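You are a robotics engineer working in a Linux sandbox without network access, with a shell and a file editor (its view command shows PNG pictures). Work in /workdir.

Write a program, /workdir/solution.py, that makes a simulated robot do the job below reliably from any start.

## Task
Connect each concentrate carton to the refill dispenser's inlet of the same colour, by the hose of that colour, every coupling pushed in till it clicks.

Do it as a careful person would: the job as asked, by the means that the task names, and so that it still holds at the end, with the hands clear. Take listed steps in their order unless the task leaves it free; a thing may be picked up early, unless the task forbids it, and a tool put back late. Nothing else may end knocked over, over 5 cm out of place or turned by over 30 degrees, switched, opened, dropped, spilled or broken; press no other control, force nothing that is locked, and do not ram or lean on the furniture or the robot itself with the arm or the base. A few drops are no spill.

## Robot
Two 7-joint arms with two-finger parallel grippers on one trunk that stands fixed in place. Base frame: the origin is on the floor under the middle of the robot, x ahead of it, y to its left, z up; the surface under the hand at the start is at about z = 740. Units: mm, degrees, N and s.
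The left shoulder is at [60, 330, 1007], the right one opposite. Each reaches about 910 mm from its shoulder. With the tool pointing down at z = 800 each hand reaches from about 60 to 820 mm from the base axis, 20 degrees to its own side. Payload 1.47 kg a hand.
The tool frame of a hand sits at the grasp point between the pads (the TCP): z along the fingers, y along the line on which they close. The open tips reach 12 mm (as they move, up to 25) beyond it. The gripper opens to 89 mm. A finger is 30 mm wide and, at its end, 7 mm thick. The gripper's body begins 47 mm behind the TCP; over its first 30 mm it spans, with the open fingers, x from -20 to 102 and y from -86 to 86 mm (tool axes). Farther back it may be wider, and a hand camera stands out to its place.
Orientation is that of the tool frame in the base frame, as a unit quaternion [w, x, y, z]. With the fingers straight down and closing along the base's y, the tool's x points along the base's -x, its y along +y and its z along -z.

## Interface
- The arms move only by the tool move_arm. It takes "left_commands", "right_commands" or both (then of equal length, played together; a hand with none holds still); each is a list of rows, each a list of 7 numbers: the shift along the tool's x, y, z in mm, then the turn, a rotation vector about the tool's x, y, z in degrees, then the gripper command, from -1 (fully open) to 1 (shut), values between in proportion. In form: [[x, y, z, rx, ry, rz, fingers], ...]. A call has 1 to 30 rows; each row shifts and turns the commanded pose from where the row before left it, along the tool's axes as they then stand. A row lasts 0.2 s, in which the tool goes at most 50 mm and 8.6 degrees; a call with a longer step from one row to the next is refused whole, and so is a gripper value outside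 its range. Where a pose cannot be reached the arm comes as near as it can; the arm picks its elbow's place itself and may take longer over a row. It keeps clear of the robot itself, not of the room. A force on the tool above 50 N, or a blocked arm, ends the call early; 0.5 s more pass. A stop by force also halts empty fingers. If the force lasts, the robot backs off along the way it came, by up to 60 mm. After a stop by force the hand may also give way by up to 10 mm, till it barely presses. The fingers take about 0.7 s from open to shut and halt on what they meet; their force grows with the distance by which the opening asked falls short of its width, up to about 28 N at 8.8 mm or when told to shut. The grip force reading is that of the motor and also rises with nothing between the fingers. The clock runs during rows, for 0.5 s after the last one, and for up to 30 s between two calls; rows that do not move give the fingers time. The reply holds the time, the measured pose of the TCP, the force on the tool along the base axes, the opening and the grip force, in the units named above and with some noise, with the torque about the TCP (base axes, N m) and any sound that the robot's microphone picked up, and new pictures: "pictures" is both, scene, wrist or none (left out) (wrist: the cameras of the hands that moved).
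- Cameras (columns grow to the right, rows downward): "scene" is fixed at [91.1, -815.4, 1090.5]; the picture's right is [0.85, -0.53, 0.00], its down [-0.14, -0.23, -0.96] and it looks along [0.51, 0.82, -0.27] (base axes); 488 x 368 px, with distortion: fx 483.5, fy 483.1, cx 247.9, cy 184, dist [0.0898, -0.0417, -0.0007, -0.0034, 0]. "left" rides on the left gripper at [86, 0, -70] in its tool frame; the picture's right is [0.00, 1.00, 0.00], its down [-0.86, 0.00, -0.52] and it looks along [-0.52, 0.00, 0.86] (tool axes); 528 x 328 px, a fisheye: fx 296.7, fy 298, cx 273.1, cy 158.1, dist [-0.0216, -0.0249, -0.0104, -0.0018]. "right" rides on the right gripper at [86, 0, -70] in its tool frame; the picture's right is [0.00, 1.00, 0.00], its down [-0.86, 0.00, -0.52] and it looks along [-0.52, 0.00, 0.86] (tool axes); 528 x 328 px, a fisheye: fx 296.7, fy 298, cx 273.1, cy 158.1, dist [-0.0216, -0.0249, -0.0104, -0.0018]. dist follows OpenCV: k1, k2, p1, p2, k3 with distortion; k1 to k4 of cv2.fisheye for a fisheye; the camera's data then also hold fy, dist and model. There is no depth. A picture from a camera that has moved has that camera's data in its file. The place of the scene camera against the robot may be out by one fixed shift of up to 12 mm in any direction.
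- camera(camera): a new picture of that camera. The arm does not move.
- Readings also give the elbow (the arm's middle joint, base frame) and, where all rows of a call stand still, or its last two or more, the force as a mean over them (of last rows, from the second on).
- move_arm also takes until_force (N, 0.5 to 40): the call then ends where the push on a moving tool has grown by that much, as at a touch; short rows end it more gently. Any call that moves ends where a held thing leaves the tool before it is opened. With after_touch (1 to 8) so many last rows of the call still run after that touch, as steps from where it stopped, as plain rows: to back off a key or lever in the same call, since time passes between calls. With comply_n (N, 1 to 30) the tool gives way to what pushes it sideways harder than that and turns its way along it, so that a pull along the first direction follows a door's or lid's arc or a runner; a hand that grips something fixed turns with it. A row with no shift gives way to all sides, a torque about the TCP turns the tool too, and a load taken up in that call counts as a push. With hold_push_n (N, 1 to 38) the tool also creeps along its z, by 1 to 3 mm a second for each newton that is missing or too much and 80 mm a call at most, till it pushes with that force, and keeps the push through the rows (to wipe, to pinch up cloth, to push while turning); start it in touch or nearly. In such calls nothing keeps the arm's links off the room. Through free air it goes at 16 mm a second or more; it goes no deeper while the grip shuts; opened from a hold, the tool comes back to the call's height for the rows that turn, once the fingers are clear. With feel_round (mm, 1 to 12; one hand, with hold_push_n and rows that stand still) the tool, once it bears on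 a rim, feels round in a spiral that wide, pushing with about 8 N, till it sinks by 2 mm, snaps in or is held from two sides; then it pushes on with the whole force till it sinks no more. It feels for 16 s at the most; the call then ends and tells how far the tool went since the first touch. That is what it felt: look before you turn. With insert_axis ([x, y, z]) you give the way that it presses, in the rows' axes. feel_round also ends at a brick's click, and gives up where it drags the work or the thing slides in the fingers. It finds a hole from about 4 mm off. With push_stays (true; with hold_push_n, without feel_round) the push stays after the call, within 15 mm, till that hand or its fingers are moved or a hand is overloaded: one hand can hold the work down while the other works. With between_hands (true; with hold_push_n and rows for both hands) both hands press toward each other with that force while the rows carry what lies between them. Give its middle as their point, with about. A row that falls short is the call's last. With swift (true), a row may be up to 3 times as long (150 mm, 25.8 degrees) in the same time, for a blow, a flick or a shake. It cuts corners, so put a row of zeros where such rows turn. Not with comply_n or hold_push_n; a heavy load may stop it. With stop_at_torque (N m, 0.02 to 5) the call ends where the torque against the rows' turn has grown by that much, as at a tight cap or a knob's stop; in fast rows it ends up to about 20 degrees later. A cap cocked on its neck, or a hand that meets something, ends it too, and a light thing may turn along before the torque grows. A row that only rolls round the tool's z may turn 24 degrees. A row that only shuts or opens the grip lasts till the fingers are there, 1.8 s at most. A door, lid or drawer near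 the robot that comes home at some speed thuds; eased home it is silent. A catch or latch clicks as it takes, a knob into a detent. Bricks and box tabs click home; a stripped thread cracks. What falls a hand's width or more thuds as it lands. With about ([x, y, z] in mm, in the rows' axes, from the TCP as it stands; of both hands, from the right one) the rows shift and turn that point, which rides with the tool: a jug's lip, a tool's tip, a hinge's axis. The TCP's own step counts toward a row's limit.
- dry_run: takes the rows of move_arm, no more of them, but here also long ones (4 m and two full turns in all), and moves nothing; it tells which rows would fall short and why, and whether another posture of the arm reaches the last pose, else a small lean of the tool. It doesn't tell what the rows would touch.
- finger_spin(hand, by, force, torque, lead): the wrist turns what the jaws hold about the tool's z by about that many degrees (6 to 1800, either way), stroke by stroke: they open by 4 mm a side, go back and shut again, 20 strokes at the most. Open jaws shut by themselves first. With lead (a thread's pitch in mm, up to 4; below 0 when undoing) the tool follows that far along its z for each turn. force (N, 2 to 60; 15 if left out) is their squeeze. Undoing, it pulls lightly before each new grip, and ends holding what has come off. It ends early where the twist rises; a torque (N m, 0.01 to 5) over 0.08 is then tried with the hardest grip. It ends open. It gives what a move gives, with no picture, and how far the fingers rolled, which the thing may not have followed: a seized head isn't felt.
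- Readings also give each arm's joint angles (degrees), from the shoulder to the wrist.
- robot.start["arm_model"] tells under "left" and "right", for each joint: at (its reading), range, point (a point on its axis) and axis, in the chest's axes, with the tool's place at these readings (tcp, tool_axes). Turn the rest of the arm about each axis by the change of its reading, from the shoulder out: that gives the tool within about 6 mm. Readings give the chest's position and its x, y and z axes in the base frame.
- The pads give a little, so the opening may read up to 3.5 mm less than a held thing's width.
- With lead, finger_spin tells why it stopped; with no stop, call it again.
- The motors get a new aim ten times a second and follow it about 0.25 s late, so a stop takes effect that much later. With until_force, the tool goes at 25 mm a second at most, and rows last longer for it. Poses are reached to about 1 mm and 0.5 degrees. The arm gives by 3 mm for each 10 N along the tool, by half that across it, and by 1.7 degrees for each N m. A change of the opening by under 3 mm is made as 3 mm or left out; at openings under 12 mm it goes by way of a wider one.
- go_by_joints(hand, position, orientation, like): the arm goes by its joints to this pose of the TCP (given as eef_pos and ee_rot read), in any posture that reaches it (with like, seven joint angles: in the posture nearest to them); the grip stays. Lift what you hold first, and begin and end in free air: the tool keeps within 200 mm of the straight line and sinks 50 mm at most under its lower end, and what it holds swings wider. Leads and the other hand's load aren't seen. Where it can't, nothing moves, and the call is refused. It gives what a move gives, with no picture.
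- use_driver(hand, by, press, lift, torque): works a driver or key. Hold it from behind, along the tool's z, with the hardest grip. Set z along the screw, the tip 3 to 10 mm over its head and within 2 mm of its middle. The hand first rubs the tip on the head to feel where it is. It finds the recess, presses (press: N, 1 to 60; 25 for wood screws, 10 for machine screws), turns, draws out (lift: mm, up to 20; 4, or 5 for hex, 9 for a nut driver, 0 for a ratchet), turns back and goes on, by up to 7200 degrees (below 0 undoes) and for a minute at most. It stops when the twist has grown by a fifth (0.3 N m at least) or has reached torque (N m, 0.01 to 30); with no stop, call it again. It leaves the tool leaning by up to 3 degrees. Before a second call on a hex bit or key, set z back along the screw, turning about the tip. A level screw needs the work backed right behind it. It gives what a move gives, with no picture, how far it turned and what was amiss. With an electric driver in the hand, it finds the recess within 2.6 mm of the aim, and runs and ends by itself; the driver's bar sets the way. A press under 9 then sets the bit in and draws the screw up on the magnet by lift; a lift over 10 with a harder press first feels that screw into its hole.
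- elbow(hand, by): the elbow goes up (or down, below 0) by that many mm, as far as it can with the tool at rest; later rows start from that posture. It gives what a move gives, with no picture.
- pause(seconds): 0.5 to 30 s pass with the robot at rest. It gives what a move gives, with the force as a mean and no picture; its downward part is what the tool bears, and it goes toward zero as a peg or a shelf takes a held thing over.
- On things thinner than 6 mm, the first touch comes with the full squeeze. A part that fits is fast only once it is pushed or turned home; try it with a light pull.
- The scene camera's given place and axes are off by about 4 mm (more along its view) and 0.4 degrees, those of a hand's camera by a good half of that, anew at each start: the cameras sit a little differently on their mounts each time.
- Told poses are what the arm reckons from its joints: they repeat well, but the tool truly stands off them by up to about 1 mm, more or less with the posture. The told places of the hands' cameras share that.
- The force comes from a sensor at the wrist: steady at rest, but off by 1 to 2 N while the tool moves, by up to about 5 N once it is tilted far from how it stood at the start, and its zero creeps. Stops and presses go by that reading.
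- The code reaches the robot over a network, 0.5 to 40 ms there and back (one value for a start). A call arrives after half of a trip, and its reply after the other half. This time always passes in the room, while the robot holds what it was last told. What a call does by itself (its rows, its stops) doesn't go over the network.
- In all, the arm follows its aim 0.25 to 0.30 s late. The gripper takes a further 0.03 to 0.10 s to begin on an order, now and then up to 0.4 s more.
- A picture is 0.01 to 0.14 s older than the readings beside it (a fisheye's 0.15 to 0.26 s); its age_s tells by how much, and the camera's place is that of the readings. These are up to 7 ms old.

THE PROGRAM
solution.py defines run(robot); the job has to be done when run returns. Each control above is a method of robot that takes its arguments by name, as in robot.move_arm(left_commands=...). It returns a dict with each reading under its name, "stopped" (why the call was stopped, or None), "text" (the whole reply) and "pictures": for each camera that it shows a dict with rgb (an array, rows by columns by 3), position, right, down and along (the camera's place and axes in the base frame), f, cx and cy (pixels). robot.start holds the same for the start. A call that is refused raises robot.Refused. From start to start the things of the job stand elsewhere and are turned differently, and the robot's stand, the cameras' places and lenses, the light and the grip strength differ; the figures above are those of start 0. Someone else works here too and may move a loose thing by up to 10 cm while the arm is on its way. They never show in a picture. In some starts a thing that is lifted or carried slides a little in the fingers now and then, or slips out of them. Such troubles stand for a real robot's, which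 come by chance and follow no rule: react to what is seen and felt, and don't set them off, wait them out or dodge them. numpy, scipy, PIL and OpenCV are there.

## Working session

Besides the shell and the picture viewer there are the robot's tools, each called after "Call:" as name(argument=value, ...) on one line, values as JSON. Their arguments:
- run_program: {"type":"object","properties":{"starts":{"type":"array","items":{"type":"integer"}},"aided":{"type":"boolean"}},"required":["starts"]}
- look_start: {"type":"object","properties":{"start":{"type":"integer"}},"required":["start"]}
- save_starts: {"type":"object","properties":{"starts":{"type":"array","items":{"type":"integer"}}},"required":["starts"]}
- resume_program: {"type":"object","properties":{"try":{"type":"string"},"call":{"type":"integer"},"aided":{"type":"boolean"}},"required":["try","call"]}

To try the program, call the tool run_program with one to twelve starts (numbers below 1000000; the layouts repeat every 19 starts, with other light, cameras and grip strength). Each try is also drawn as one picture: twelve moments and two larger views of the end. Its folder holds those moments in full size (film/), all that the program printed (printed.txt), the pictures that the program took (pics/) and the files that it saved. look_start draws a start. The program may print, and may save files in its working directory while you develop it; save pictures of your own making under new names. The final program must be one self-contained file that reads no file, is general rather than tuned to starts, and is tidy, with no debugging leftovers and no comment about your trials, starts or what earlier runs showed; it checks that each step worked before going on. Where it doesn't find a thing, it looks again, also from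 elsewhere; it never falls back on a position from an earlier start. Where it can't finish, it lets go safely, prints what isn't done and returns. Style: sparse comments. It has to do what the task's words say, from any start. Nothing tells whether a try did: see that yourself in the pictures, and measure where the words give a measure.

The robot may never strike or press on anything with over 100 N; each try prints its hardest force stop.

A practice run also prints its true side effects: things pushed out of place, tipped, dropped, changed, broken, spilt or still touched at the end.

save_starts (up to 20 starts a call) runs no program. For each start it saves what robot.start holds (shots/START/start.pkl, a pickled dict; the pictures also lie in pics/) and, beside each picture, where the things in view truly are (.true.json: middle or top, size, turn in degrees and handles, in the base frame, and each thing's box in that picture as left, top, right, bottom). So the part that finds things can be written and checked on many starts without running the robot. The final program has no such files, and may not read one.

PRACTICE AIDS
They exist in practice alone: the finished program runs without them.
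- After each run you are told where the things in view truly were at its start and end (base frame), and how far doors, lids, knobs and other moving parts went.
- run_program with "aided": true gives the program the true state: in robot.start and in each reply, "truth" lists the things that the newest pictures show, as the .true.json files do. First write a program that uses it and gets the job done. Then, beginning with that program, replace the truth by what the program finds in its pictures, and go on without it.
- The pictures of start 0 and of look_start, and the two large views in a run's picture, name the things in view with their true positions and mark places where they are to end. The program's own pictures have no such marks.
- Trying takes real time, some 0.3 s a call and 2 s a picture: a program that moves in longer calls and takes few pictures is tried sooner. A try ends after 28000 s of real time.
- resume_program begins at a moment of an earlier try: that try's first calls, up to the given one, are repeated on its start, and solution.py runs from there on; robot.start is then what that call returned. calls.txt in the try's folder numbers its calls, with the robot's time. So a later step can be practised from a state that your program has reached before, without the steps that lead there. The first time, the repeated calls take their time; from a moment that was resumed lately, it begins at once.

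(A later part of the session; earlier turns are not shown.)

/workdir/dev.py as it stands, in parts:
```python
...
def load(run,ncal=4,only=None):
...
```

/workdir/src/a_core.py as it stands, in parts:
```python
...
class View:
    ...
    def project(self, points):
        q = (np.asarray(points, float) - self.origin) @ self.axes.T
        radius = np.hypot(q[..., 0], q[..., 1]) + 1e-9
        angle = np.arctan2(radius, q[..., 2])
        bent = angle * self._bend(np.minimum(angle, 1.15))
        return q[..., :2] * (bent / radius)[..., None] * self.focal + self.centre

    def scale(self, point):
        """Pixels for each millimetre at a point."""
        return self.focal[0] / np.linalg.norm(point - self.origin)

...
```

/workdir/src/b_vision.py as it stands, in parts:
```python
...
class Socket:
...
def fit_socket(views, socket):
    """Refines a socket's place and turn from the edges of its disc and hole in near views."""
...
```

View /workdir/v/a.png

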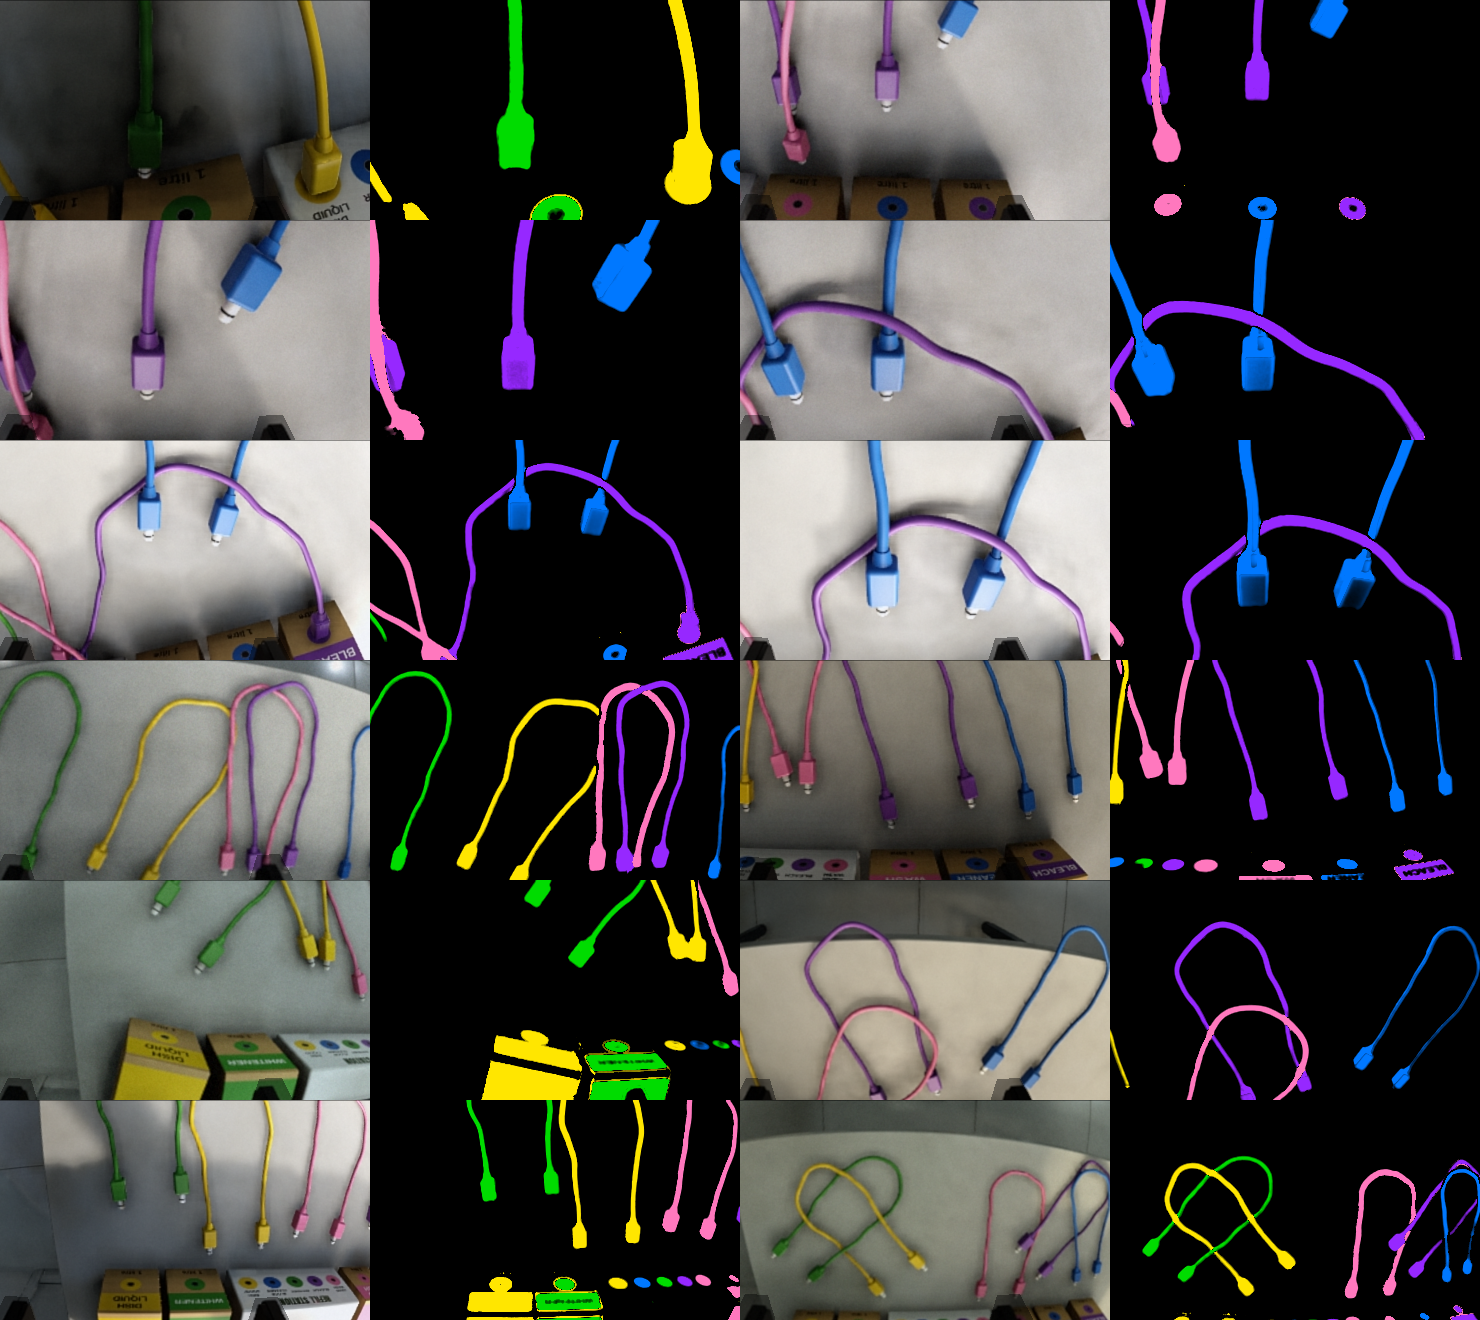

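Call:
run_program(starts=[0], aided=true)

```text
start 0: the program ran to its end; ended at 29 s after 55 calls; force stops 0; side effects: none; picture: runs/011_start0/film.png
truly, at the start (base frame, mm): purple hose middle [404.0, 88.0, 744.0]; purple hose coupling middle [537.0, 134.0, 749.0], turned -88.0 degrees; purple hose coupling middle [542.0, 55.0, 749.0], turned -87.0 degrees; blue hose middle [334.0, 189.0, 745.0]; blue hose coupling middle [481.0, 180.0, 749.0], turned -110.0 degrees; blue hose coupling middle [424.0, 69.0, 750.0], turned -128.0 degrees; pink hose middle [435.0, -50.0, 744.0]; pink hose coupling middle [574.0, -26.0, 749.0], turned -97.0 degrees; pink hose coupling middle [564.0, -105.0, 749.0], turned -97.0 degrees; green hose middle [386.0, -344.0, 744.0]; green hose coupling middle [526.0, -369.0, 749.0], turned -84.0 degrees; green hose coupling middle [517.0, -289.0, 749.0], turned -84.0 degrees; yellow hose middle [455.0, -221.0, 744.0]; yellow hose coupling middle [594.0, -245.0, 749.0], turned -83.0 degrees; yellow hose coupling middle [585.0, -166.0, 749.0], turned -83.0 degrees; dish liquid carton middle [732.0, -355.0, 790.0], turned -90.0 degrees
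truly, at the end (base frame, mm): purple hose middle [404.0, 88.0, 744.0]; purple hose coupling middle [537.0, 134.0, 749.0], turned -88.0 degrees; purple hose coupling middle [542.0, 55.0, 749.0], turned -87.0 degrees; blue hose middle [334.0, 189.0, 745.0]; blue hose coupling middle [481.0, 180.0, 749.0], turned -110.0 degrees; blue hose coupling middle [424.0, 69.0, 750.0], turned -128.0 degrees; pink hose middle [435.0, -50.0, 744.0]; pink hose coupling middle [574.0, -26.0, 749.0], turned -97.0 degrees; pink hose coupling middle [564.0, -105.0, 749.0], turned -97.0 degrees; green hose middle [386.0, -344.0, 744.0]; green hose coupling middle [526.0, -369.0, 749.0], turned -84.0 degrees; green hose coupling middle [517.0, -289.0, 749.0], turned -84.0 degrees; yellow hose middle [455.0, -221.0, 744.0]; yellow hose coupling middle [594.0, -245.0, 749.0], turned -83.0 degrees; yellow hose coupling middle [585.0, -166.0, 749.0], turned -83.0 degrees; refill dispenser middle [733.0, -105.0, 875.0], turned -90.0 degrees
```

```bash
cd /workdir && cat > t10.py <<'EOF'
from dev import *
np.set_printoptions(precision=2)
V,L=load('011_start0',8)
for k in range(5):
    o=[]
    for v in V[4*k:4*k+4]:
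        u=v.project(np.array([650.5,-265,780]));R,C=np.indices(v.light.shape);d=np.hypot(C-u[0],R-u[1])
        w=np.clip(np.median(v.light[(d>10)&(d<14)])-0.3-v.light,0,.5)*(d<11);c=np.array([(w*C).sum(),(w*R).sum()])/w.sum();o.append((c-u)/v.scale(np.array([650.5,-265,780])))
    print(k,np.array(o).ravel(),[v.picture['age_s'] for v in V[4*k:4*k+4]])
for sel in ([0,4,8],[1,5,9],[2,6,10],[3,7,11],[12,16,8],[13,17,9]):
    print(sel,fit_socket([V[i] for i in sel],Socket('green',np.array([650,-265,780.]))))
EOF
python3 t10.py
```

```text
0 [-1.21 -0.29 -0.93 -0.54 -0.95 -0.61 -0.97 -0.57] [0.199, 0.169, 0.173, 0.187]
1 [-1.48 -0.23 -0.88 -0.53 -0.88 -0.48 -0.9  -0.43] [0.184, 0.188, 0.182, 0.196]
2 [-0.53 -0.49 -0.68 -0.62 -0.8  -0.54 -0.69 -0.58] [0.18, 0.173, 0.177, 0.181]
3 [-0.63 -0.39 -0.82 -0.35 -0.84 -0.27 -0.86 -0.36] [0.174, 0.201, 0.171, 0.175]
4 [-0.41 -0.83 -0.83 -0.75 -0.88 -0.79 -0.83 -0.73] [0.181, 0.175, 0.179, 0.173]
[0, 4, 8] Socket(colour='green', centre=array([ 648.24, -266.13,  781.61]), yaw=np.float64(-0.19866734429434607), score=np.float32(1.0), plugged=False)
[1, 5, 9] Socket(colour='green', centre=array([ 649.55, -265.88,  780.18]), yaw=np.float64(-0.4019100338731422), score=np.float32(1.0), plugged=False)
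[2, 6, 10] Socket(colour='green', centre=array([ 650.06, -265.9 ,  779.8 ]), yaw=np.float64(-0.2806653760916671), score=np.float32(1.0), plugged=False)
[3, 7, 11] Socket(colour='green', centre=array([ 649.47, -265.86,  780.29]), yaw=np.float64(-0.3507741766276564), score=np.float32(1.0), plugged=False)
[12, 16, 8] Socket(colour='green', centre=array([ 650.65, -265.6 ,  779.31]), yaw=np.float64(-0.42512874240270876), score=np.float32(1.0), plugged=False)
[13, 17, 9] Socket(colour='green', centre=array([ 649.51, -265.84,  780.26]), yaw=np.float64(-0.4714134092603973), score=np.float32(1.0), plugged=False)
```

```bash
cd /workdir && cat > t11.py <<'EOF'
from dev import *
for run in ('010_start0','010_start7','010_start15'):
    L=pickle.load(open(f'runs/{run}/log.pkl','rb'));print(run, L[0][2]['arm_model']['left']['range'] if run[-1]=='0' else '')
    n_=0;P={'left':[],'right':[]}
    for i,(n,k,r) in enumerate(L):
        for key in r:
            if ('out of reach' in key or 'fall short' in key) and n_<5: n_+=1;print('  ',i,n,key,str(r[key])[:170],r.get('left_joint angles') if 'left' in key else r.get('right_joint angles'))
        if n=='go_by_joints': print('  ',i,'gbj',k['hand'],k['like'][0])
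        if n=='move_arm' and r['stopped'] and 'as was asked' not in r['stopped'] and 'sank' not in r['stopped']: print('  ',i,r['stopped'][:130],r['left_eef_pos'],r['right_eef_pos'])
        if n=='move_arm':
            for h in P:
                if h+'_commands' in k and abs(abs(r[h+'_eef_pos'][1])-420)<3 and r[h+'_eef_pos'][2]>1020: P[h].append((i,np.round(r[h+'_joint angles']).astype(int).tolist(),round(r[h+'_elbow'][2])))
    for h in P: print('  ',h,P[h][::5])
EOF
python3 t11.py
```

```text
010_start0 [[-175.0, 175.0], [-116.0, 118.0], [-175.0, 175.0], [-3.0, 181.0], [-175.0, 175.0], [-95.0, 178.0], [-175.0, 175.0]]
   6 move_arm right hand out of reach, approached as far as the arm can row 5 (row 5: the arm would meet the robot's body; short by 31.0 mm and 0.0 degrees) [-33.6, -72.7, 67.4, 147.9, 64.2, 58.8, 175.3]
   126 stopped in row 3 (left hand): the force on the tool passed its limit at 50 N (the readings are from after the stop); the commanded [631.8, 60.6, 800.8] [379.1, -419.8, 1030.2]
   577 dry_run right hand would fall short row 3, 4, 5 (row 3: joint 7 at its end (1 is at the shoulder); short by 93.0 mm and 25.0 degrees; another posture of the arm reaches the last pose) None
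   578 gbj right 55
   620 move_arm right hand out of reach, approached as far as the arm can row 4 (row 4: joint 1, 7 at its end (1 is at the shoulder); short by 18.0 mm and 1.0 degrees) [175.1, 26.8, -168.3, 134.5, 5.2, 71.9, -175.5]
   650 move_arm right hand out of reach, approached as far as the arm can row 1 (row 1: joint 1, 7 at its end (1 is at the shoulder); short by 22.0 mm and 1.0 degrees) [173.9, 25.9, -168.1, 134.3, 4.7, 71.5, -175.8]
   652 move_arm right hand out of reach, approached as far as the arm can row 3 (row 3: joint 1, 7 at its end (1 is at the shoulder); short by 11.0 mm and 1.0 degrees) [174.1, 1.3, -170.3, 112.8, 0.1, 74.1, -175.4]
   left [(2, [56, -52, -48, 130, -36, 90, -159], 1213), (229, [78, -75, -50, 128, -51, 110, -142], 1114), (558, [91, -88, -45, 126, -58, 124, -132], 1052), (687, [92, -90, -44, 126, -59, 125, -133], 1044), (856, [94, -91, -44, 125, -60, 126, -131], 1041), (952, [94, -91, -44, 125, -60, 127, -132], 1041)]
   right [(1, [-64, -38, 37, 132, 22, 80, 143], 1265), (220, [-74, -43, 42, 132, 27, 84, 137], 1248), (422, [-76, -44, 44, 131, 29, 84, 135], 1243), (611, [47, -46, -45, 131, -31, 85, -165], 1238), (847, [97, -94, -42, 124, -61, 131, -129], 1026)]
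010_start7 
   244 move_arm left hand out of reach, approached as far as the arm can row 1 (row 1: joint 1 at its end (1 is at the shoulder); short by 27.0 mm and 0.0 degrees) [175.4, -80.3, -88.6, 71.4, -92.1, 89.5, -113.2]
   246 move_arm left hand out of reach, approached as far as the arm can row 1 (row 1: joint 1 at its end (1 is at the shoulder); short by 20.0 mm and 0.0 degrees) [175.2, -79.3, -88.4, 71.7, -91.8, 89.8, -112.6]
   263 move_arm left hand out of reach, approached as far as the arm can row 2 (row 2: joint 1 at its end (1 is at the shoulder); short by 3.0 mm and 0.0 degrees) [175.4, -84.7, -88.1, 69.5, -96.4, 88.4, -114.7]
   264 move_arm left hand out of reach, approached as far as the arm can row 2 (row 2: joint 1 at its end (1 is at the shoulder); short by 5.0 mm and 0.0 degrees) [175.4, -85.0, -88.4, 69.0, -96.6, 87.9, -115.0]
   265 move_arm left hand out of reach, approached as far as the arm can row 2 (row 2: joint 1 at its end (1 is at the shoulder); short by 5.0 mm and 0.0 degrees) [175.4, -86.5, -87.0, 68.7, -98.5, 88.6, -115.5]
   left [(2, [48, -46, -45, 131, -31, 86, -164], 1235), (219, [76, -73, -50, 128, -50, 107, -143], 1126), (439, [101, -97, -40, 124, -63, 135, -126], 1013), (601, [96, -94, -42, 125, -61, 130, -130], 1028), (818, [90, -88, -45, 126, -58, 123, -134], 1054), (940, [98, -95, -41, 124, -62, 132, -129], 1021)]
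   right [(1, [40, -42, -42, 132, -26, 83, -170], 1252), (154, [-104, 73, 130, 128, -50, 108, -144], 1124), (384, [-95, 83, 133, 127, -56, 118, -137], 1076), (610, [-83, 94, 138, 124, -61, 131, -130], 1028), (856, [-75, 100, 143, 124, -64, 139, -125], 997)]
010_start15 
   652 dry_run left hand would fall short row 4, 5, 6 (row 4: joint 7 at its end (1 is at the shoulder); short by 27.0 mm and 10.0 degrees; another posture of the arm reaches the last pose) None
   653 gbj left -74
   724 dry_run left hand would fall short row 2, 7, 8 (row 2: joint 7 at its end (1 is at the shoulder); short by 36.0 mm and 1.0 degrees; another posture of the arm reaches the last pose) None
   725 gbj left 55
   851 stopped in row 6 (right hand): the force on the tool passed its limit at 65 N (the readings are from after the stop); the commande [380.9, 419.0, 1029.9] [514.8, -253.1, 861.2]
   left [(2, [48, -47, -46, 132, -32, 86, -164], 1234), (191, [55, -52, -48, 131, -36, 90, -159], 1214), (553, [74, -71, -50, 128, -49, 106, -145], 1133), (723, [-73, -42, 42, 132, 27, 83, 138], 1250), (936, [86, -84, -48, 126, -56, 118, -137], 1075), (1067, [91, -90, -45, 126, -59, 124, -133], 1047)]
   right [(1, [43, -44, -43, 132, -28, 84, -168], 1245), (182, [58, -56, -50, 131, -39, 92, -157], 1200), (515, [50, -48, -46, 131, -33, 87, -163], 1229), (877, [78, -75, -50, 128, -51, 110, -142], 1116), (1076, [94, -91, -44, 125, -60, 127, -131], 1038)]
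```

```bash
cd /workdir; ls -la; df -h . | tail -1; wc -l src/*.py ex/*.py *.py; ls runs
```

```text
total 148
drwxr-xr-x  9 agent agent  4096 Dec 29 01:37 .
drwxr-xr-x 22 root  root   4096 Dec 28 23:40 ..
-rw-r--r--  1 agent agent    94 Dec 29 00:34 build.sh
-rw-r--r--  1 agent agent  1771 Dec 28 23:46 cam.py
-rw-r--r--  1 agent agent  2084 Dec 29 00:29 dev.py
drwxr-xr-x  2 agent agent  4096 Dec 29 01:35 ex
-rw-r--r--  1 agent agent  2345 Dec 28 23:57 kin.py
-rw-r--r--  1 agent agent  1132 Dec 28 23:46 m1.py
-rw-r--r--  1 agent agent   989 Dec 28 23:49 m2.py
-rw-r--r--  1 agent agent  1309 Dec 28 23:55 m3.py
-rw-r--r--  1 agent agent  1885 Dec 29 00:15 m4.py
-rw-r--r--  1 agent agent  1486 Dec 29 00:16 m5.py
-rw-r--r--  1 agent agent   944 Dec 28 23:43 mont.py
drwxr-xr-x  2 agent agent  4096 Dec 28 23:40 pics
drwxr-xr-x 17 agent agent  4096 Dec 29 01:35 runs
drwxr-xr-x 61 agent agent  4096 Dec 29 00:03 shots
-rw-r--r--  1 agent agent   626 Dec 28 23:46 show.py
-rw-r--r--  1 agent agent 15037 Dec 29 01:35 solution.py
drwxr-xr-x  2 agent agent  4096 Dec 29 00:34 src
drwxr-xr-x  3 agent agent  4096 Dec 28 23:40 start0
-rw-r--r--  1 agent agent   674 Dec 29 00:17 t1.py
-rw-r--r--  1 agent agent   643 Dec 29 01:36 t10.py
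-rw-r--r--  1 agent agent  1027 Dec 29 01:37 t11.py
-rw-r--r--  1 agent agent   921 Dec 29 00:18 t2.py
-rw-r--r--  1 agent agent   575 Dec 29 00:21 t3.py
-rw-r--r--  1 agent agent  1094 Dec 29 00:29 t4.py
-rw-r--r--  1 agent agent   880 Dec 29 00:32 t5.py
-rw-r--r--  1 agent agent   567 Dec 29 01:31 t6.py
-rw-r--r--  1 agent agent   686 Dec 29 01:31 t7.py
-rw-r--r--  1 agent agent   999 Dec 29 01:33 t8.py
-rw-r--r--  1 agent agent   517 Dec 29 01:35 t9.py
-rw-r--r--  1 agent agent  1283 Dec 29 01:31 top.py
-rw-r--r--  1 agent agent   589 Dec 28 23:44 tr.py
drwxr-xr-x  2 agent agent  4096 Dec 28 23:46 v
/dev/vda        252G  2.3G   79G   3% /
  211 src/a_core.py
  259 src/b_vision.py
  102 src/c_motion.py
  333 src/d_job.py
   44 ex/base.py
   12 ex/collect.py
   15 ex/e1.py
   37 ex/e2.py
   15 ex/e3.py
   27 ex/e4.py
   26 ex/e5.py
    9 ex/e6.py
   26 ex/harness.py
   12 ex/util.py
   34 cam.py
   34 dev.py
   47 kin.py
   26 m1.py
   15 m2.py
   19 m3.py
   28 m4.py
   24 m5.py
   18 mont.py
   11 show.py
  348 solution.py
   12 t1.py
   11 t10.py
   13 t11.py
   20 t2.py
    9 t3.py
   13 t4.py
   13 t5.py
    9 t6.py
   11 t7.py
   17 t8.py
    8 t9.py
   23 top.py
    9 tr.py
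 1900 total
002_start0
003_start0
004_start0
005_start0
008_start1
008_start11
008_start15
008_start26
008_start37
008_start7
009_start7
010_start0
010_start15
010_start7
011_start0
```

```bash
cd /workdir; cat src/a_core.py
```

```text
"""Connects each concentrate carton to the dispenser's inlet of its colour, by the hose of that colour."""
from dataclasses import dataclass

import cv2
import numpy as np
from scipy import ndimage
from scipy.optimize import least_squares
from scipy.spatial.transform import Rotation

# Direction in the plane of log(R/G) and log(B/G): hue, its spread (degrees), and the usual strength.
COLOURS = {
    "pink": (27, 13, 0.62),
    "purple": (55, 13, 0.80),
    "blue": (142, 30, 0.85),
    "green": (233, 24, 1.00),
    "yellow": (275, 14, 1.05),
}
UP = np.array([0.0, 0.0, 1.0])

# A coupling, along its axis from the middle of its square body (mm).
BODY_HALF, BODY_SIDE, BODY_ROUNDING, NOSE_TIP, HOSE_RADIUS = 13.0, 18.0, 2.0, 27.0, 3.0
DISC_RADIUS, HOLE_RADIUS, SOCKET_HEIGHT = 14.5, 4.6, 40.0

FINGER_REACH, FINGER_HALF, FINGER_THICK, FULL_OPENING = 25.0, 15.0, 7.0, 89.0
# Outline of a wide-open finger in the tool frame, as the hand's camera sees it: ends of four edges.
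FINGER_EDGES = np.array([
    [[14.5, 52.3, -2.0], [14.5, 52.3, 9.0]],
    [[14.5, 51.3, 11.2], [14.5, 48.2, 11.2]],
    [[8.5, 45.2, 11.2], [-9.5, 45.2, 11.2]],
    [[-15.5, 45.6, 5.0], [-15.5, 45.6, -15.0]],
])


def heading(yaw):
    return np.array([np.cos(np.radians(yaw)), np.sin(np.radians(yaw)), 0.0])


def unit(vectors):
    return vectors / (np.linalg.norm(vectors, axis=-1, keepdims=True) + 1e-12)


def wrap(angle):
    return (angle + 180.0) % 360.0 - 180.0


def axes(yaw, pitch=0.0, roll=0.0):
    """Columns: ahead, left, up. A positive pitch raises the front."""
    return Rotation.from_euler("xyz", [roll, -pitch, yaw], degrees=True).as_matrix()


def tool_axes(yaw=0.0, tilt=0.0):
    """Fingers down and the camera behind them; a positive tilt sets the tips ahead of the wrist."""
    return axes(yaw, tilt) * [-1.0, 1.0, -1.0]


def sample(image, uv):
    flat = np.clip(uv, -1e4, 1e4).astype("f4").reshape(-1, 2)
    padded = np.resize(flat, (-(-len(flat) // 256), 256, 2))
    values = cv2.remap(image, padded, None, cv2.INTER_LINEAR, borderMode=cv2.BORDER_REPLICATE)
    return values.reshape(-1, *image.shape[2:])[:len(flat)].reshape(np.shape(uv)[:-1] + image.shape[2:])


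class View:
    """A hand camera's picture with its pose and a soft mask for each hose colour."""

    def __init__(self, picture, tcp, tool, width, mount, richness):
        self.picture, self.tcp, self.tool = picture, tcp, tool
        self.rgb = np.asarray(picture["rgb"], np.float32)
        self.focal = np.array([picture["f"], picture["fy"]], float)
        self.centre = np.array([picture["cx"], picture["cy"]], float)
        self.dist = np.array(picture["dist"], float)
        u, _, vt = np.linalg.svd(np.array([picture["right"], picture["down"], picture["along"]], float))
        self.told = u @ vt
        self.set_mount(mount)
        self.light = np.log(self.rgb.mean(axis=2) + 6.0)
        self.clear = self._clear(width)
        self.chroma = self._chroma()
        self.set_richness(richness)

    def set_mount(self, mount):
        self.origin = np.asarray(self.picture["position"], float) + mount[:3] @ self.told
        self.axes = Rotation.from_rotvec(mount[3:], degrees=True).as_matrix() @ self.told

    def _chroma(self):
        """Log colour ratios against the light's own cast."""
        smooth = cv2.GaussianBlur(self.rgb, (0, 0), 0.6)
        level = cv2.GaussianBlur(self.rgb.max(axis=2), (0, 0), 2.0)
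        dim = np.clip((40.0 - level) / 25.0, 0, 1)[..., None]
        smooth = smooth * (1 - dim) + cv2.GaussianBlur(self.rgb, (0, 0), 1.3) * dim
        logs = np.log(smooth + 2.5)
        chroma = logs[..., [0, 2]] - logs[..., [1]]
        grey = (smooth.min(axis=2) > 18) & (smooth.max(axis=2) < 245) & (np.linalg.norm(chroma, axis=2) < 0.35)
        if grey.sum() > 500:
            chroma -= np.median(chroma[grey], axis=0)
        coarse = np.where(np.linalg.norm(chroma, axis=2, keepdims=True) < 0.25, chroma, 0.0)[::4, ::4]
        cast = [cv2.medianBlur(np.uint8(128.5 + 400 * coarse[..., k]), 25) for k in (0, 1)]
        return chroma - (cv2.resize(np.dstack(cast), chroma.shape[1::-1]) - np.float32(128)) / 400

    def set_richness(self, richness):
        hue = np.degrees(np.arctan2(self.chroma[..., 1], self.chroma[..., 0]))
        # Glare adds white, so a bright pixel needs less colour to count.
        darkest = cv2.GaussianBlur(self.rgb.min(axis=2), (0, 0), 0.8)
        glare = np.clip(2.6 * darkest / np.percentile(darkest, 80), 1.0, 2.8)
        strength = np.linalg.norm(self.chroma, axis=2) * glare / richness
        self.tints = {
            name: (np.clip((spread - np.abs(wrap(hue - middle))) / 5.0 + 0.5, 0, 1) * strength / usual).astype("f4")
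            for name, (middle, spread, usual) in COLOURS.items()
        }
        self.masks = {name: np.clip((tint - 0.3) / 0.4, 0, 1) for name, tint in self.tints.items()}
        self.coloured = np.max(list(self.masks.values()), axis=0)

    def _clear(self, width):
        """One where the picture shows the room, zero on the fingers and at the rim."""
        rows, cols = np.indices(self.light.shape)
        clear = (np.hypot(cols - self.centre[0], rows - self.centre[1]) < 0.93 * self.focal[0]).astype("f4")
        clear[[0, -1]] = clear[:, [0, -1]] = 0
        reach = FINGER_REACH - 12.0 * (width / FULL_OPENING) ** 3
        for side in (-1, 1):
            for low, high in (((-17, 0, -30), (17, 10, reach + 1)), ((-20, 2, -47), (22, 40, reach - 30))):
                box = np.stack(np.meshgrid(*np.linspace(low, high, 3).T), axis=-1).reshape(-1, 3)
                corners = self.tcp + ((box + [0, width / 2, 0]) * [1, side, 1]) @ self.tool.T
                cv2.fillConvexPoly(clear, cv2.convexHull(np.round(self.project(corners)).astype(np.int32)), 0.0)
        return clear

    def _bend(self, angle):
        a = angle * angle
        return 1 + a * (self.dist[0] + a * (self.dist[1] + a * (self.dist[2] + a * self.dist[3])))

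    def project(self, points):
        q = (np.asarray(points, float) - self.origin) @ self.axes.T
        radius = np.hypot(q[..., 0], q[..., 1]) + 1e-9
        angle = np.arctan2(radius, q[..., 2])
        bent = angle * self._bend(np.minimum(angle, 1.15))
        return q[..., :2] * (bent / radius)[..., None] * self.focal + self.centre

    def scale(self, point):
        """Pixels for each millimetre at a point."""
        return self.focal[0] / np.linalg.norm(point - self.origin)

    def ray(self, uv):
        d = (np.asarray(uv, float) - self.centre) / self.focal
        bent = np.linalg.norm(d, axis=-1) + 1e-9
        angle = bent
        for _ in range(8):
            angle = bent / self._bend(np.minimum(angle, 1.15))
        return np.concatenate([d * (np.sin(angle) / bent)[..., None], np.cos(angle)[..., None]], axis=-1) @ self.axes

    def at_height(self, uv, z):
        ray = self.ray(uv)
        return self.origin + ray * ((z - self.origin[2]) / np.minimum(ray[..., 2], -1e-3))[..., None]


def find_edges(image, uv, normals, reach):
    """How far along each normal the image rises most steeply, and by how much per pixel."""
    steps = np.arange(-reach - 1, reach + 1.01, 0.25)
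    profile = sample(image, uv[:, None] + steps[:, None] * normals[:, None])
    slope = ndimage.gaussian_filter1d(profile, 2.5, axis=1, order=1, mode="nearest") * 4
    peak = slope[:, 4:-4].argmax(axis=1) + 4
    rows = np.arange(len(uv))
    before, top, after = slope[rows, peak - 1], slope[rows, peak], slope[rows, peak + 1]
    fine = np.clip(0.5 * (before - after) / np.minimum(before - 2 * top + after, -1e-9), -1, 1)
    return steps[peak] + 0.25 * fine, top


def measure_richness(views):
    """How strongly this camera shows the hoses' colours."""
    levels = []
    for name in COLOURS:
        tints = np.concatenate([view.tints[name][view.masks[name] > 0] for view in views])
        if len(tints) > 400:
            levels.append(np.percentile(tints, 75))
    return float(np.clip(np.median(levels), 0.5, 1.5)) if levels else 1.0


def calibrate_mount(views):
    """The camera's true seat on the hand, from the wide-open fingers in its pictures."""
    view = views[0]
    along = np.linspace(0, 1, 8)[:, None, None]
    half = (FINGER_EDGES[:, 0] * (1 - along) + FINGER_EDGES[:, 1] * along).reshape(-1, 3)
    ahead = np.tile(FINGER_EDGES[:, 1] - FINGER_EDGES[:, 0], (8, 1))
    outline = np.vstack([half, half * [1, -1, 1]])
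    tangent = np.vstack([ahead, ahead * [1, -1, 1]])
    in_camera = np.mean([(v.tcp + outline @ v.tool.T - v.picture["position"]) @ v.told.T for v in views], axis=0)
    points = view.picture["position"] + in_camera @ view.told

    def pixels(mount):
        view.set_mount(mount)
        return view.project(points)

    uv = pixels(np.zeros(6))
    run = view.project(points + 0.05 * tangent @ view.tool.T) - uv
    normals = np.stack([run[:, 1], -run[:, 0]], axis=1) / np.linalg.norm(run, axis=1, keepdims=True)
    normals[:len(half)] *= -1
    image = np.mean([v.rgb.mean(axis=2) for v in views], axis=0)
    light = cv2.GaussianBlur(np.log(image + 10), (0, 0), 0.8)
    rates = np.stack([pixels(step) - uv for step in np.eye(6)[:3]])
    grid = np.mgrid[-6:6.1:0.4, -6:6.1:0.4, -6:6.1:1.0].reshape(3, -1).T
    spots = uv + np.tensordot(grid, rates, 1)
    rise = sample(light, spots + 1.5 * normals) - sample(light, spots - 1.5 * normals)
    fit = np.r_[grid[np.minimum(rise, 0.5).mean(axis=1).argmax()], np.zeros(4)]
    for reach in (3.0, 2.0):
        uv = pixels(fit[:6])
        shift, slope = find_edges(image, uv, normals, reach)
        weight = np.clip(slope / 8.0, 0, 1)

        def errors(x):
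            miss = ((pixels(x[:6]) - uv) * normals).sum(axis=1) + x[6] - shift
            return np.r_[miss * weight, x[3:6] * 4.0, x[6]]

        fit = least_squares(errors, fit, loss="soft_l1", f_scale=0.3).x
    return fit[:6]
```

```bash
cd /workdir; cat src/b_vision.py
```

```text
@dataclass(eq=False)
class Socket:
    colour: str
    centre: np.ndarray
    yaw: float = 0.0  # of the way in
    score: float = 0.0
    plugged: bool = False

    @property
    def inward(self):
        return heading(self.yaw)


@dataclass(eq=False)
class Coupling:
    colour: str
    centre: np.ndarray
    yaw: float
    pitch: float = 0.0
    roll: float = 0.0
    score: float = 0.0

    @property
    def axes(self):
        return axes(self.yaw, self.pitch, self.roll)

    def at(self, along):
        return self.centre + along * self.axes[:, 0]


def ring(radius, count):
    angles = np.arange(count) * 2 * np.pi / count
    return radius * np.stack([np.zeros(count), np.cos(angles), np.sin(angles)], axis=1)


def socket_scores(views, centres, yaw=0.0):
    """For each colour, how much these places look like an upright disc with a dark hole."""
    total, seen = {name: 0.0 for name in COLOURS}, 0.0
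    shape = np.vstack([ring(10.0, 8), ring(18.5, 8), np.zeros((1, 3))]) @ axes(yaw).T
    for view in views:
        uv = view.project(centres[:, None] + shape)
        weight = sample(view.clear, uv).min(axis=1) * (view.origin[2] - centres[:, 2] < 1.5 * np.abs(
            (centres - view.origin) @ heading(yaw)))
        light, chroma = sample(view.light, uv), sample(view.chroma, uv)
        hole = np.clip((np.sort(light[:, :8], axis=1)[:, 2] - light[:, 16]) / 0.3, 0, 1)
        rim = np.linalg.norm(chroma[:, :8] - chroma[:, 8:16], axis=2) + np.abs(light[:, :8] - light[:, 8:16])
        rim = np.clip(rim / 0.35, 0, 1).mean(axis=1)
        for name in COLOURS:
            disc = sample(view.masks[name], uv[:, :8]).mean(axis=1)
            total[name] = total[name] + weight * disc * rim * (0.2 + 0.8 * hole)
        seen = seen + weight
    return {name: score / np.maximum(seen, 1.5) for name, score in total.items()}


def find_sockets(views, table, low, high):
    """The two likeliest sockets of each colour between two corners (x, y)."""
    grid = np.mgrid[low[0]:high[0]:3.0, low[1]:high[1]:3.0, 0:1].reshape(3, -1).T + UP * (table + SOCKET_HEIGHT)
    tinted = np.zeros(len(grid), bool)
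    for view in views:
        tinted |= sample(cv2.dilate(view.coloured, np.ones((5, 5))), view.project(grid)) > 0.5
    grid, sockets = grid[tinted], []
    if len(grid):
        for name, scores in socket_scores(views, grid).items():
            for _ in range(2):
                best = scores.argmax()
                sockets.append(Socket(name, grid[best], 0.0, scores[best]))
                scores = np.where(np.abs(grid[:, 1] - grid[best, 1]) < 45, 0.0, scores)
    return [socket for socket in sockets if socket.score > 0.2]


def fit_socket(views, socket):
    """Refines a socket's place and turn from the edges of its disc and hole in near views."""
    offsets = np.mgrid[-14:14.1:2, -10:10.1:2, -6:6.1:2].reshape(3, -1).T
    scores = socket_scores(views, socket.centre + offsets, socket.yaw)[socket.colour]
    if scores.max() < 0.3:
        return None
    fit = np.r_[socket.centre + np.average(offsets, axis=0, weights=(scores / scores.max()) ** 12), socket.yaw, 0, 0]
    spokes = ring(1.0, 28)
    for reach in (3.5, 2.0, 1.2):
        marks, turned = [], spokes @ axes(fit[3]).T
        for view in views:
            logs = np.log(view.rgb + 8.0)
            paint = np.median(sample(logs, view.project(fit[:3] + 10.0 * turned)), axis=0)
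            ground = np.median(sample(logs, view.project(fit[:3] + 19.0 * turned)), axis=0)
            outward = logs @ ((ground - paint) / np.sum((ground - paint) ** 2)).astype("f4")
            for kind, (radius, image) in enumerate(((DISC_RADIUS, outward), (HOLE_RADIUS, view.light))):
                uv = view.project(fit[:3] + radius * turned)
                run = np.roll(uv, 1, axis=0) - np.roll(uv, -1, axis=0)
                normals = unit(run[:, ::-1] * [1, -1])
                normals *= np.sign(np.sum(normals * (uv - uv.mean(axis=0))))
                shift, slope = find_edges(image, uv, normals, max(2.0, reach * view.scale(fit[:3])))
                weight = np.clip(slope / 0.12, 0, 1) * sample(view.clear, uv)
                marks.append((view, kind, radius, uv + shift[:, None] * normals, normals, weight))

        def errors(x):
            turned = spokes @ axes(x[3]).T
            misses = [(((view.project(x[:3] + radius * turned) - found) * normals).sum(axis=1) + x[4 + kind]) * weight
                      for view, kind, radius, found, normals, weight in marks]
            return np.concatenate([*misses, x[4:] * 0.5, [(x[3] - socket.yaw) * 0.02]])

        fit = least_squares(errors, fit, loss="cauchy", f_scale=0.5).x
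    score = socket_scores(views, fit[None, :3], fit[3])[socket.colour][0]
    return Socket(socket.colour, fit[:3], fit[3], score) if score > 0.3 else None


def outline(eye):
    """Points on a coupling's coloured silhouette and their outward normals, in its own frame, seen from eye."""
    half = np.array([BODY_HALF, BODY_SIDE / 2, BODY_SIDE / 2])
    core = half - BODY_ROUNDING
    points, runs, outs = [], [], []
    for k, i, j in ((0, 1, 2), (1, 2, 0), (2, 0, 1)):
        for a, b in ((1, 1), (1, -1), (-1, 1), (-1, -1)):
            if (a * eye[i] > core[i]) != (b * eye[j] > core[j]):
                for place in np.linspace(-0.9, 0.9, 7 if k == 0 else 5):
                    point = np.zeros(3)
                    point[[k, i, j]] = place, a, b
                    points.append(point * core)
                    runs.append(np.eye(3)[k])
                    outs.append(point * (1 - np.eye(3)[k]))
    points, runs, outs = np.array(points), np.array(runs), np.array(outs)
    normals = unit(np.cross(runs, points - eye))
    normals *= np.sign((normals * outs).sum(axis=1))[:, None]
    points = points + BODY_ROUNDING * normals

    stations = np.array([-15.0, -17.5, -20.0, -25.0, -29.0, -33.0])
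    radii = np.array([5.3, 5.0, 4.7, HOSE_RADIUS, HOSE_RADIUS, HOSE_RADIUS])
    beads, sizes = np.outer(stations, [1, 0, 0]), radii + 1.2
    if eye[0] > 0:
        beads, sizes = np.vstack([beads, np.outer([15, 19, 23, 26], [1, 0, 0])]), np.r_[sizes, [5.5] * 4]
    gaps = np.linalg.norm(np.cross(unit(points - eye)[:, None], beads - eye), axis=2)
    bare = (gaps > sizes).all(axis=1)

    side = unit(np.cross([1.0, 0.0, 0.0], eye))
    sides = np.repeat([side, -side], len(stations), axis=0)
    tail = np.tile(beads[:len(stations)], (2, 1)) + sides * np.tile(radii, 2)[:, None]
    bounds = (np.array([-half - 1, half + 1])[:, None] - eye) / (tail - eye + 1e-9)
    free = bounds.min(axis=0).max(axis=1) > bounds.max(axis=0).min(axis=1)
    return np.vstack([points[bare], tail[free]]), np.vstack([normals[bare], sides[free]])


CORE_POINTS = np.array([[x, y, 0.0] for x in (-9, -3, 3, 9) for y in (-5, 0, 5)])
TAIL_POINTS = np.outer([-17.0, -21.0, -26.0, -31.0, -36.0], [1, 0, 0])


def coupling_scores(views, coupling, offsets, margin=2.0):
    """How well a coupling, moved by each offset, matches its colour's masks; up to 1."""
    turn, total, seen = coupling.axes, 0.0, 0.0
    for view in views:
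        rim, normals = outline((view.origin - coupling.centre) @ turn)
        apart = max(margin, 2.0 / view.scale(coupling.centre)) * normals
        local = np.vstack([rim - apart, rim + apart, CORE_POINTS, TAIL_POINTS, [[NOSE_TIP, 0, 0]]])
        uv = view.project(coupling.centre + local @ turn.T)
        weight = (sample(view.clear, uv) > 0.99).mean() ** 6
        shifts = view.project(coupling.centre + offsets) - view.project(coupling.centre)
        own = sample(view.masks[coupling.colour], uv + shifts[:, None])
        other = sample(view.coloured, uv + shifts[:, None]) - own
        count = len(rim)
        inside, outside = own[:, :count] + 0.5 * other[:, :count], own[:, count:2 * count]
        filled = (own + 0.6 * other)[:, 2 * count:]
        core, tail, nose = filled[:, :len(CORE_POINTS)], filled[:, len(CORE_POINTS):-1], own[:, -1]
        solid = core.mean(axis=1) * np.clip(2.5 * own[:, 2 * count:2 * count + len(CORE_POINTS)].mean(axis=1), 0, 1)
        match = (inside - outside).mean(axis=1) * solid * (0.6 + 0.4 * tail.mean(axis=1)) * (1 - 0.15 * nose)
        total, seen = total + weight * match, seen + weight
    return total / max(seen, 0.9)


def fit_coupling(views, coupling, table, reaches=(3.5, 2.0, 1.5)):
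    """Refines a coupling's pose from the edges of its colour in the views."""
    fit = np.r_[coupling.centre, coupling.yaw, coupling.pitch, coupling.roll, 0.0]
    for reach in reaches:
        turn, marks = axes(*fit[3:6]), []
        for view in views:
            rim, normals = outline((view.origin - fit[:3]) @ turn)
            uv = view.project(fit[:3] + rim @ turn.T)
            normals = unit(view.project(fit[:3] + (rim + 0.1 * normals) @ turn.T) - uv)
            tint = np.minimum(view.tints[coupling.colour], 1.0)
            shift, slope = find_edges(-tint, uv, normals, max(2.0, reach * view.scale(fit[:3])))
            found = uv + shift[:, None] * normals
            beyond = sample(view.coloured, found + 3 * normals)
            weight = np.clip(slope / 0.12 - 0.2, 0, 1) * sample(view.clear, found + 2 * normals) * (1 - 0.6 * beyond)
            marks.append((view, rim, found, normals, weight))

        def errors(x):
            turn = axes(*x[3:6])
            misses = [(((view.project(x[:3] + rim @ turn.T) - found) * normals).sum(axis=1) + x[6]) * weight
                      for view, rim, found, normals, weight in marks]
            rise = x[2] - table - BODY_SIDE / 2
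            return np.concatenate([*misses, [0.04 * rise, 0.5 * min(rise + 2, 0), 0.06 * x[4], 0.06 * x[5], x[6]]])

        fit = least_squares(errors, fit, loss="cauchy", f_scale=0.8, x_scale=[1, 1, 1, 3, 3, 3, 0.3], max_nfev=15).x
    result = Coupling(coupling.colour, fit[:3], wrap(fit[3]), fit[4], fit[5])
    result.score = coupling_scores(views, result, np.zeros((1, 3)))[0]
    return result


def match_coupling(views, colour, place, table, yaws=range(0, 360, 15), span=9.0):
    """The coupling of this colour that fits best near a place."""
    offsets = np.mgrid[-span:span + 0.1:span / 4, -span:span + 0.1:span / 4, -3:7:3.0].reshape(3, -1).T
    trials = []
    for yaw in yaws:
        scores = coupling_scores(views, Coupling(colour, place, yaw), offsets, 3.0)
        trials.append(Coupling(colour, place + offsets[scores.argmax()], yaw, score=scores.max()))
    first = max(trials, key=lambda trial: trial.score)
    if first.score < 0.2:
        return first
    rivals = [t for t in trials if abs(wrap(t.yaw - first.yaw)) > 40 and t.score > 0.75 * first.score]
    starts = [first] + sorted(rivals, key=lambda trial: -trial.score)[:2]
    return max((fit_coupling(views, start, table) for start in starts), key=lambda fit: fit.score)


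def thick_places(views, colour, table, low, high):
    """Places between two corners where all views show something of this colour that is thicker than a hose."""
    pitch = 3.0
    plane = np.moveaxis(np.mgrid[low[0]:high[0]:pitch, low[1]:high[1]:pitch, 0:1][..., 0], 0, -1)
    best, height = np.zeros(plane.shape[:2], "f4"), np.zeros(plane.shape[:2])
    for rise in (9.0, 17.0, 27.0, 38.0):
        total, seen = 0.0, 0.0
        for view in views:
            uv = view.project(plane + UP * (table + rise))
            weight = sample(view.clear, uv)
            total, seen = total + weight * sample(view.masks[colour], uv), seen + weight
        filled = cv2.GaussianBlur(((total / np.maximum(seen, 1)) ** 2).astype("f4"), (0, 0), 5.5 / pitch)
        filled *= 1 - 0.003 * rise
        best, height = np.maximum(best, filled), np.where(filled > best, rise, height)
    peaks = np.argwhere((best > 0.3) & (best == cv2.dilate(best, np.ones((5, 5)))))
    peaks = sorted(peaks, key=lambda peak: -best[tuple(peak)])
    return [plane[tuple(peak)] + UP * (table + height[tuple(peak)]) for peak in peaks]


def nearest_views(views, place, count=4):
    shown = [view for view in views if sample(view.clear, view.project(place + ring(20.0, 4))).min() > 0.99]
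    return sorted(shown, key=lambda view: np.linalg.norm(view.origin - place))[:count]


def find_couplings(views, colour, table, low, high, is_free=lambda place: True):
    """Couplings of one colour between two corners (x, y), the clearest first."""
    found = []
    for place in list(filter(is_free, thick_places(views, colour, table, low, high)))[:6]:
        near = nearest_views(views, place)
        if near:
            found.append(match_coupling(near, colour, place, table))
    kept = []
    for coupling in sorted(found, key=lambda c: -c.score):
        if coupling.score > 0.3 and is_free(coupling.centre):
            if all(np.linalg.norm(coupling.centre - other.centre) > 15 for other in kept):
                kept.append(coupling)
    return kept


def occupancy(views, points):
    """How surely something coloured is at each point: every view that shows the point must agree."""
    filled, seen = np.ones(points.shape[:-1]), 0
    for view in views:
        uv = view.project(points)
        shown = sample(view.clear, uv) > 0.99
        filled, seen = np.where(shown, np.minimum(filled, sample(view.coloured, uv)), filled), seen + shown
    return filled * (seen >= 2)
```

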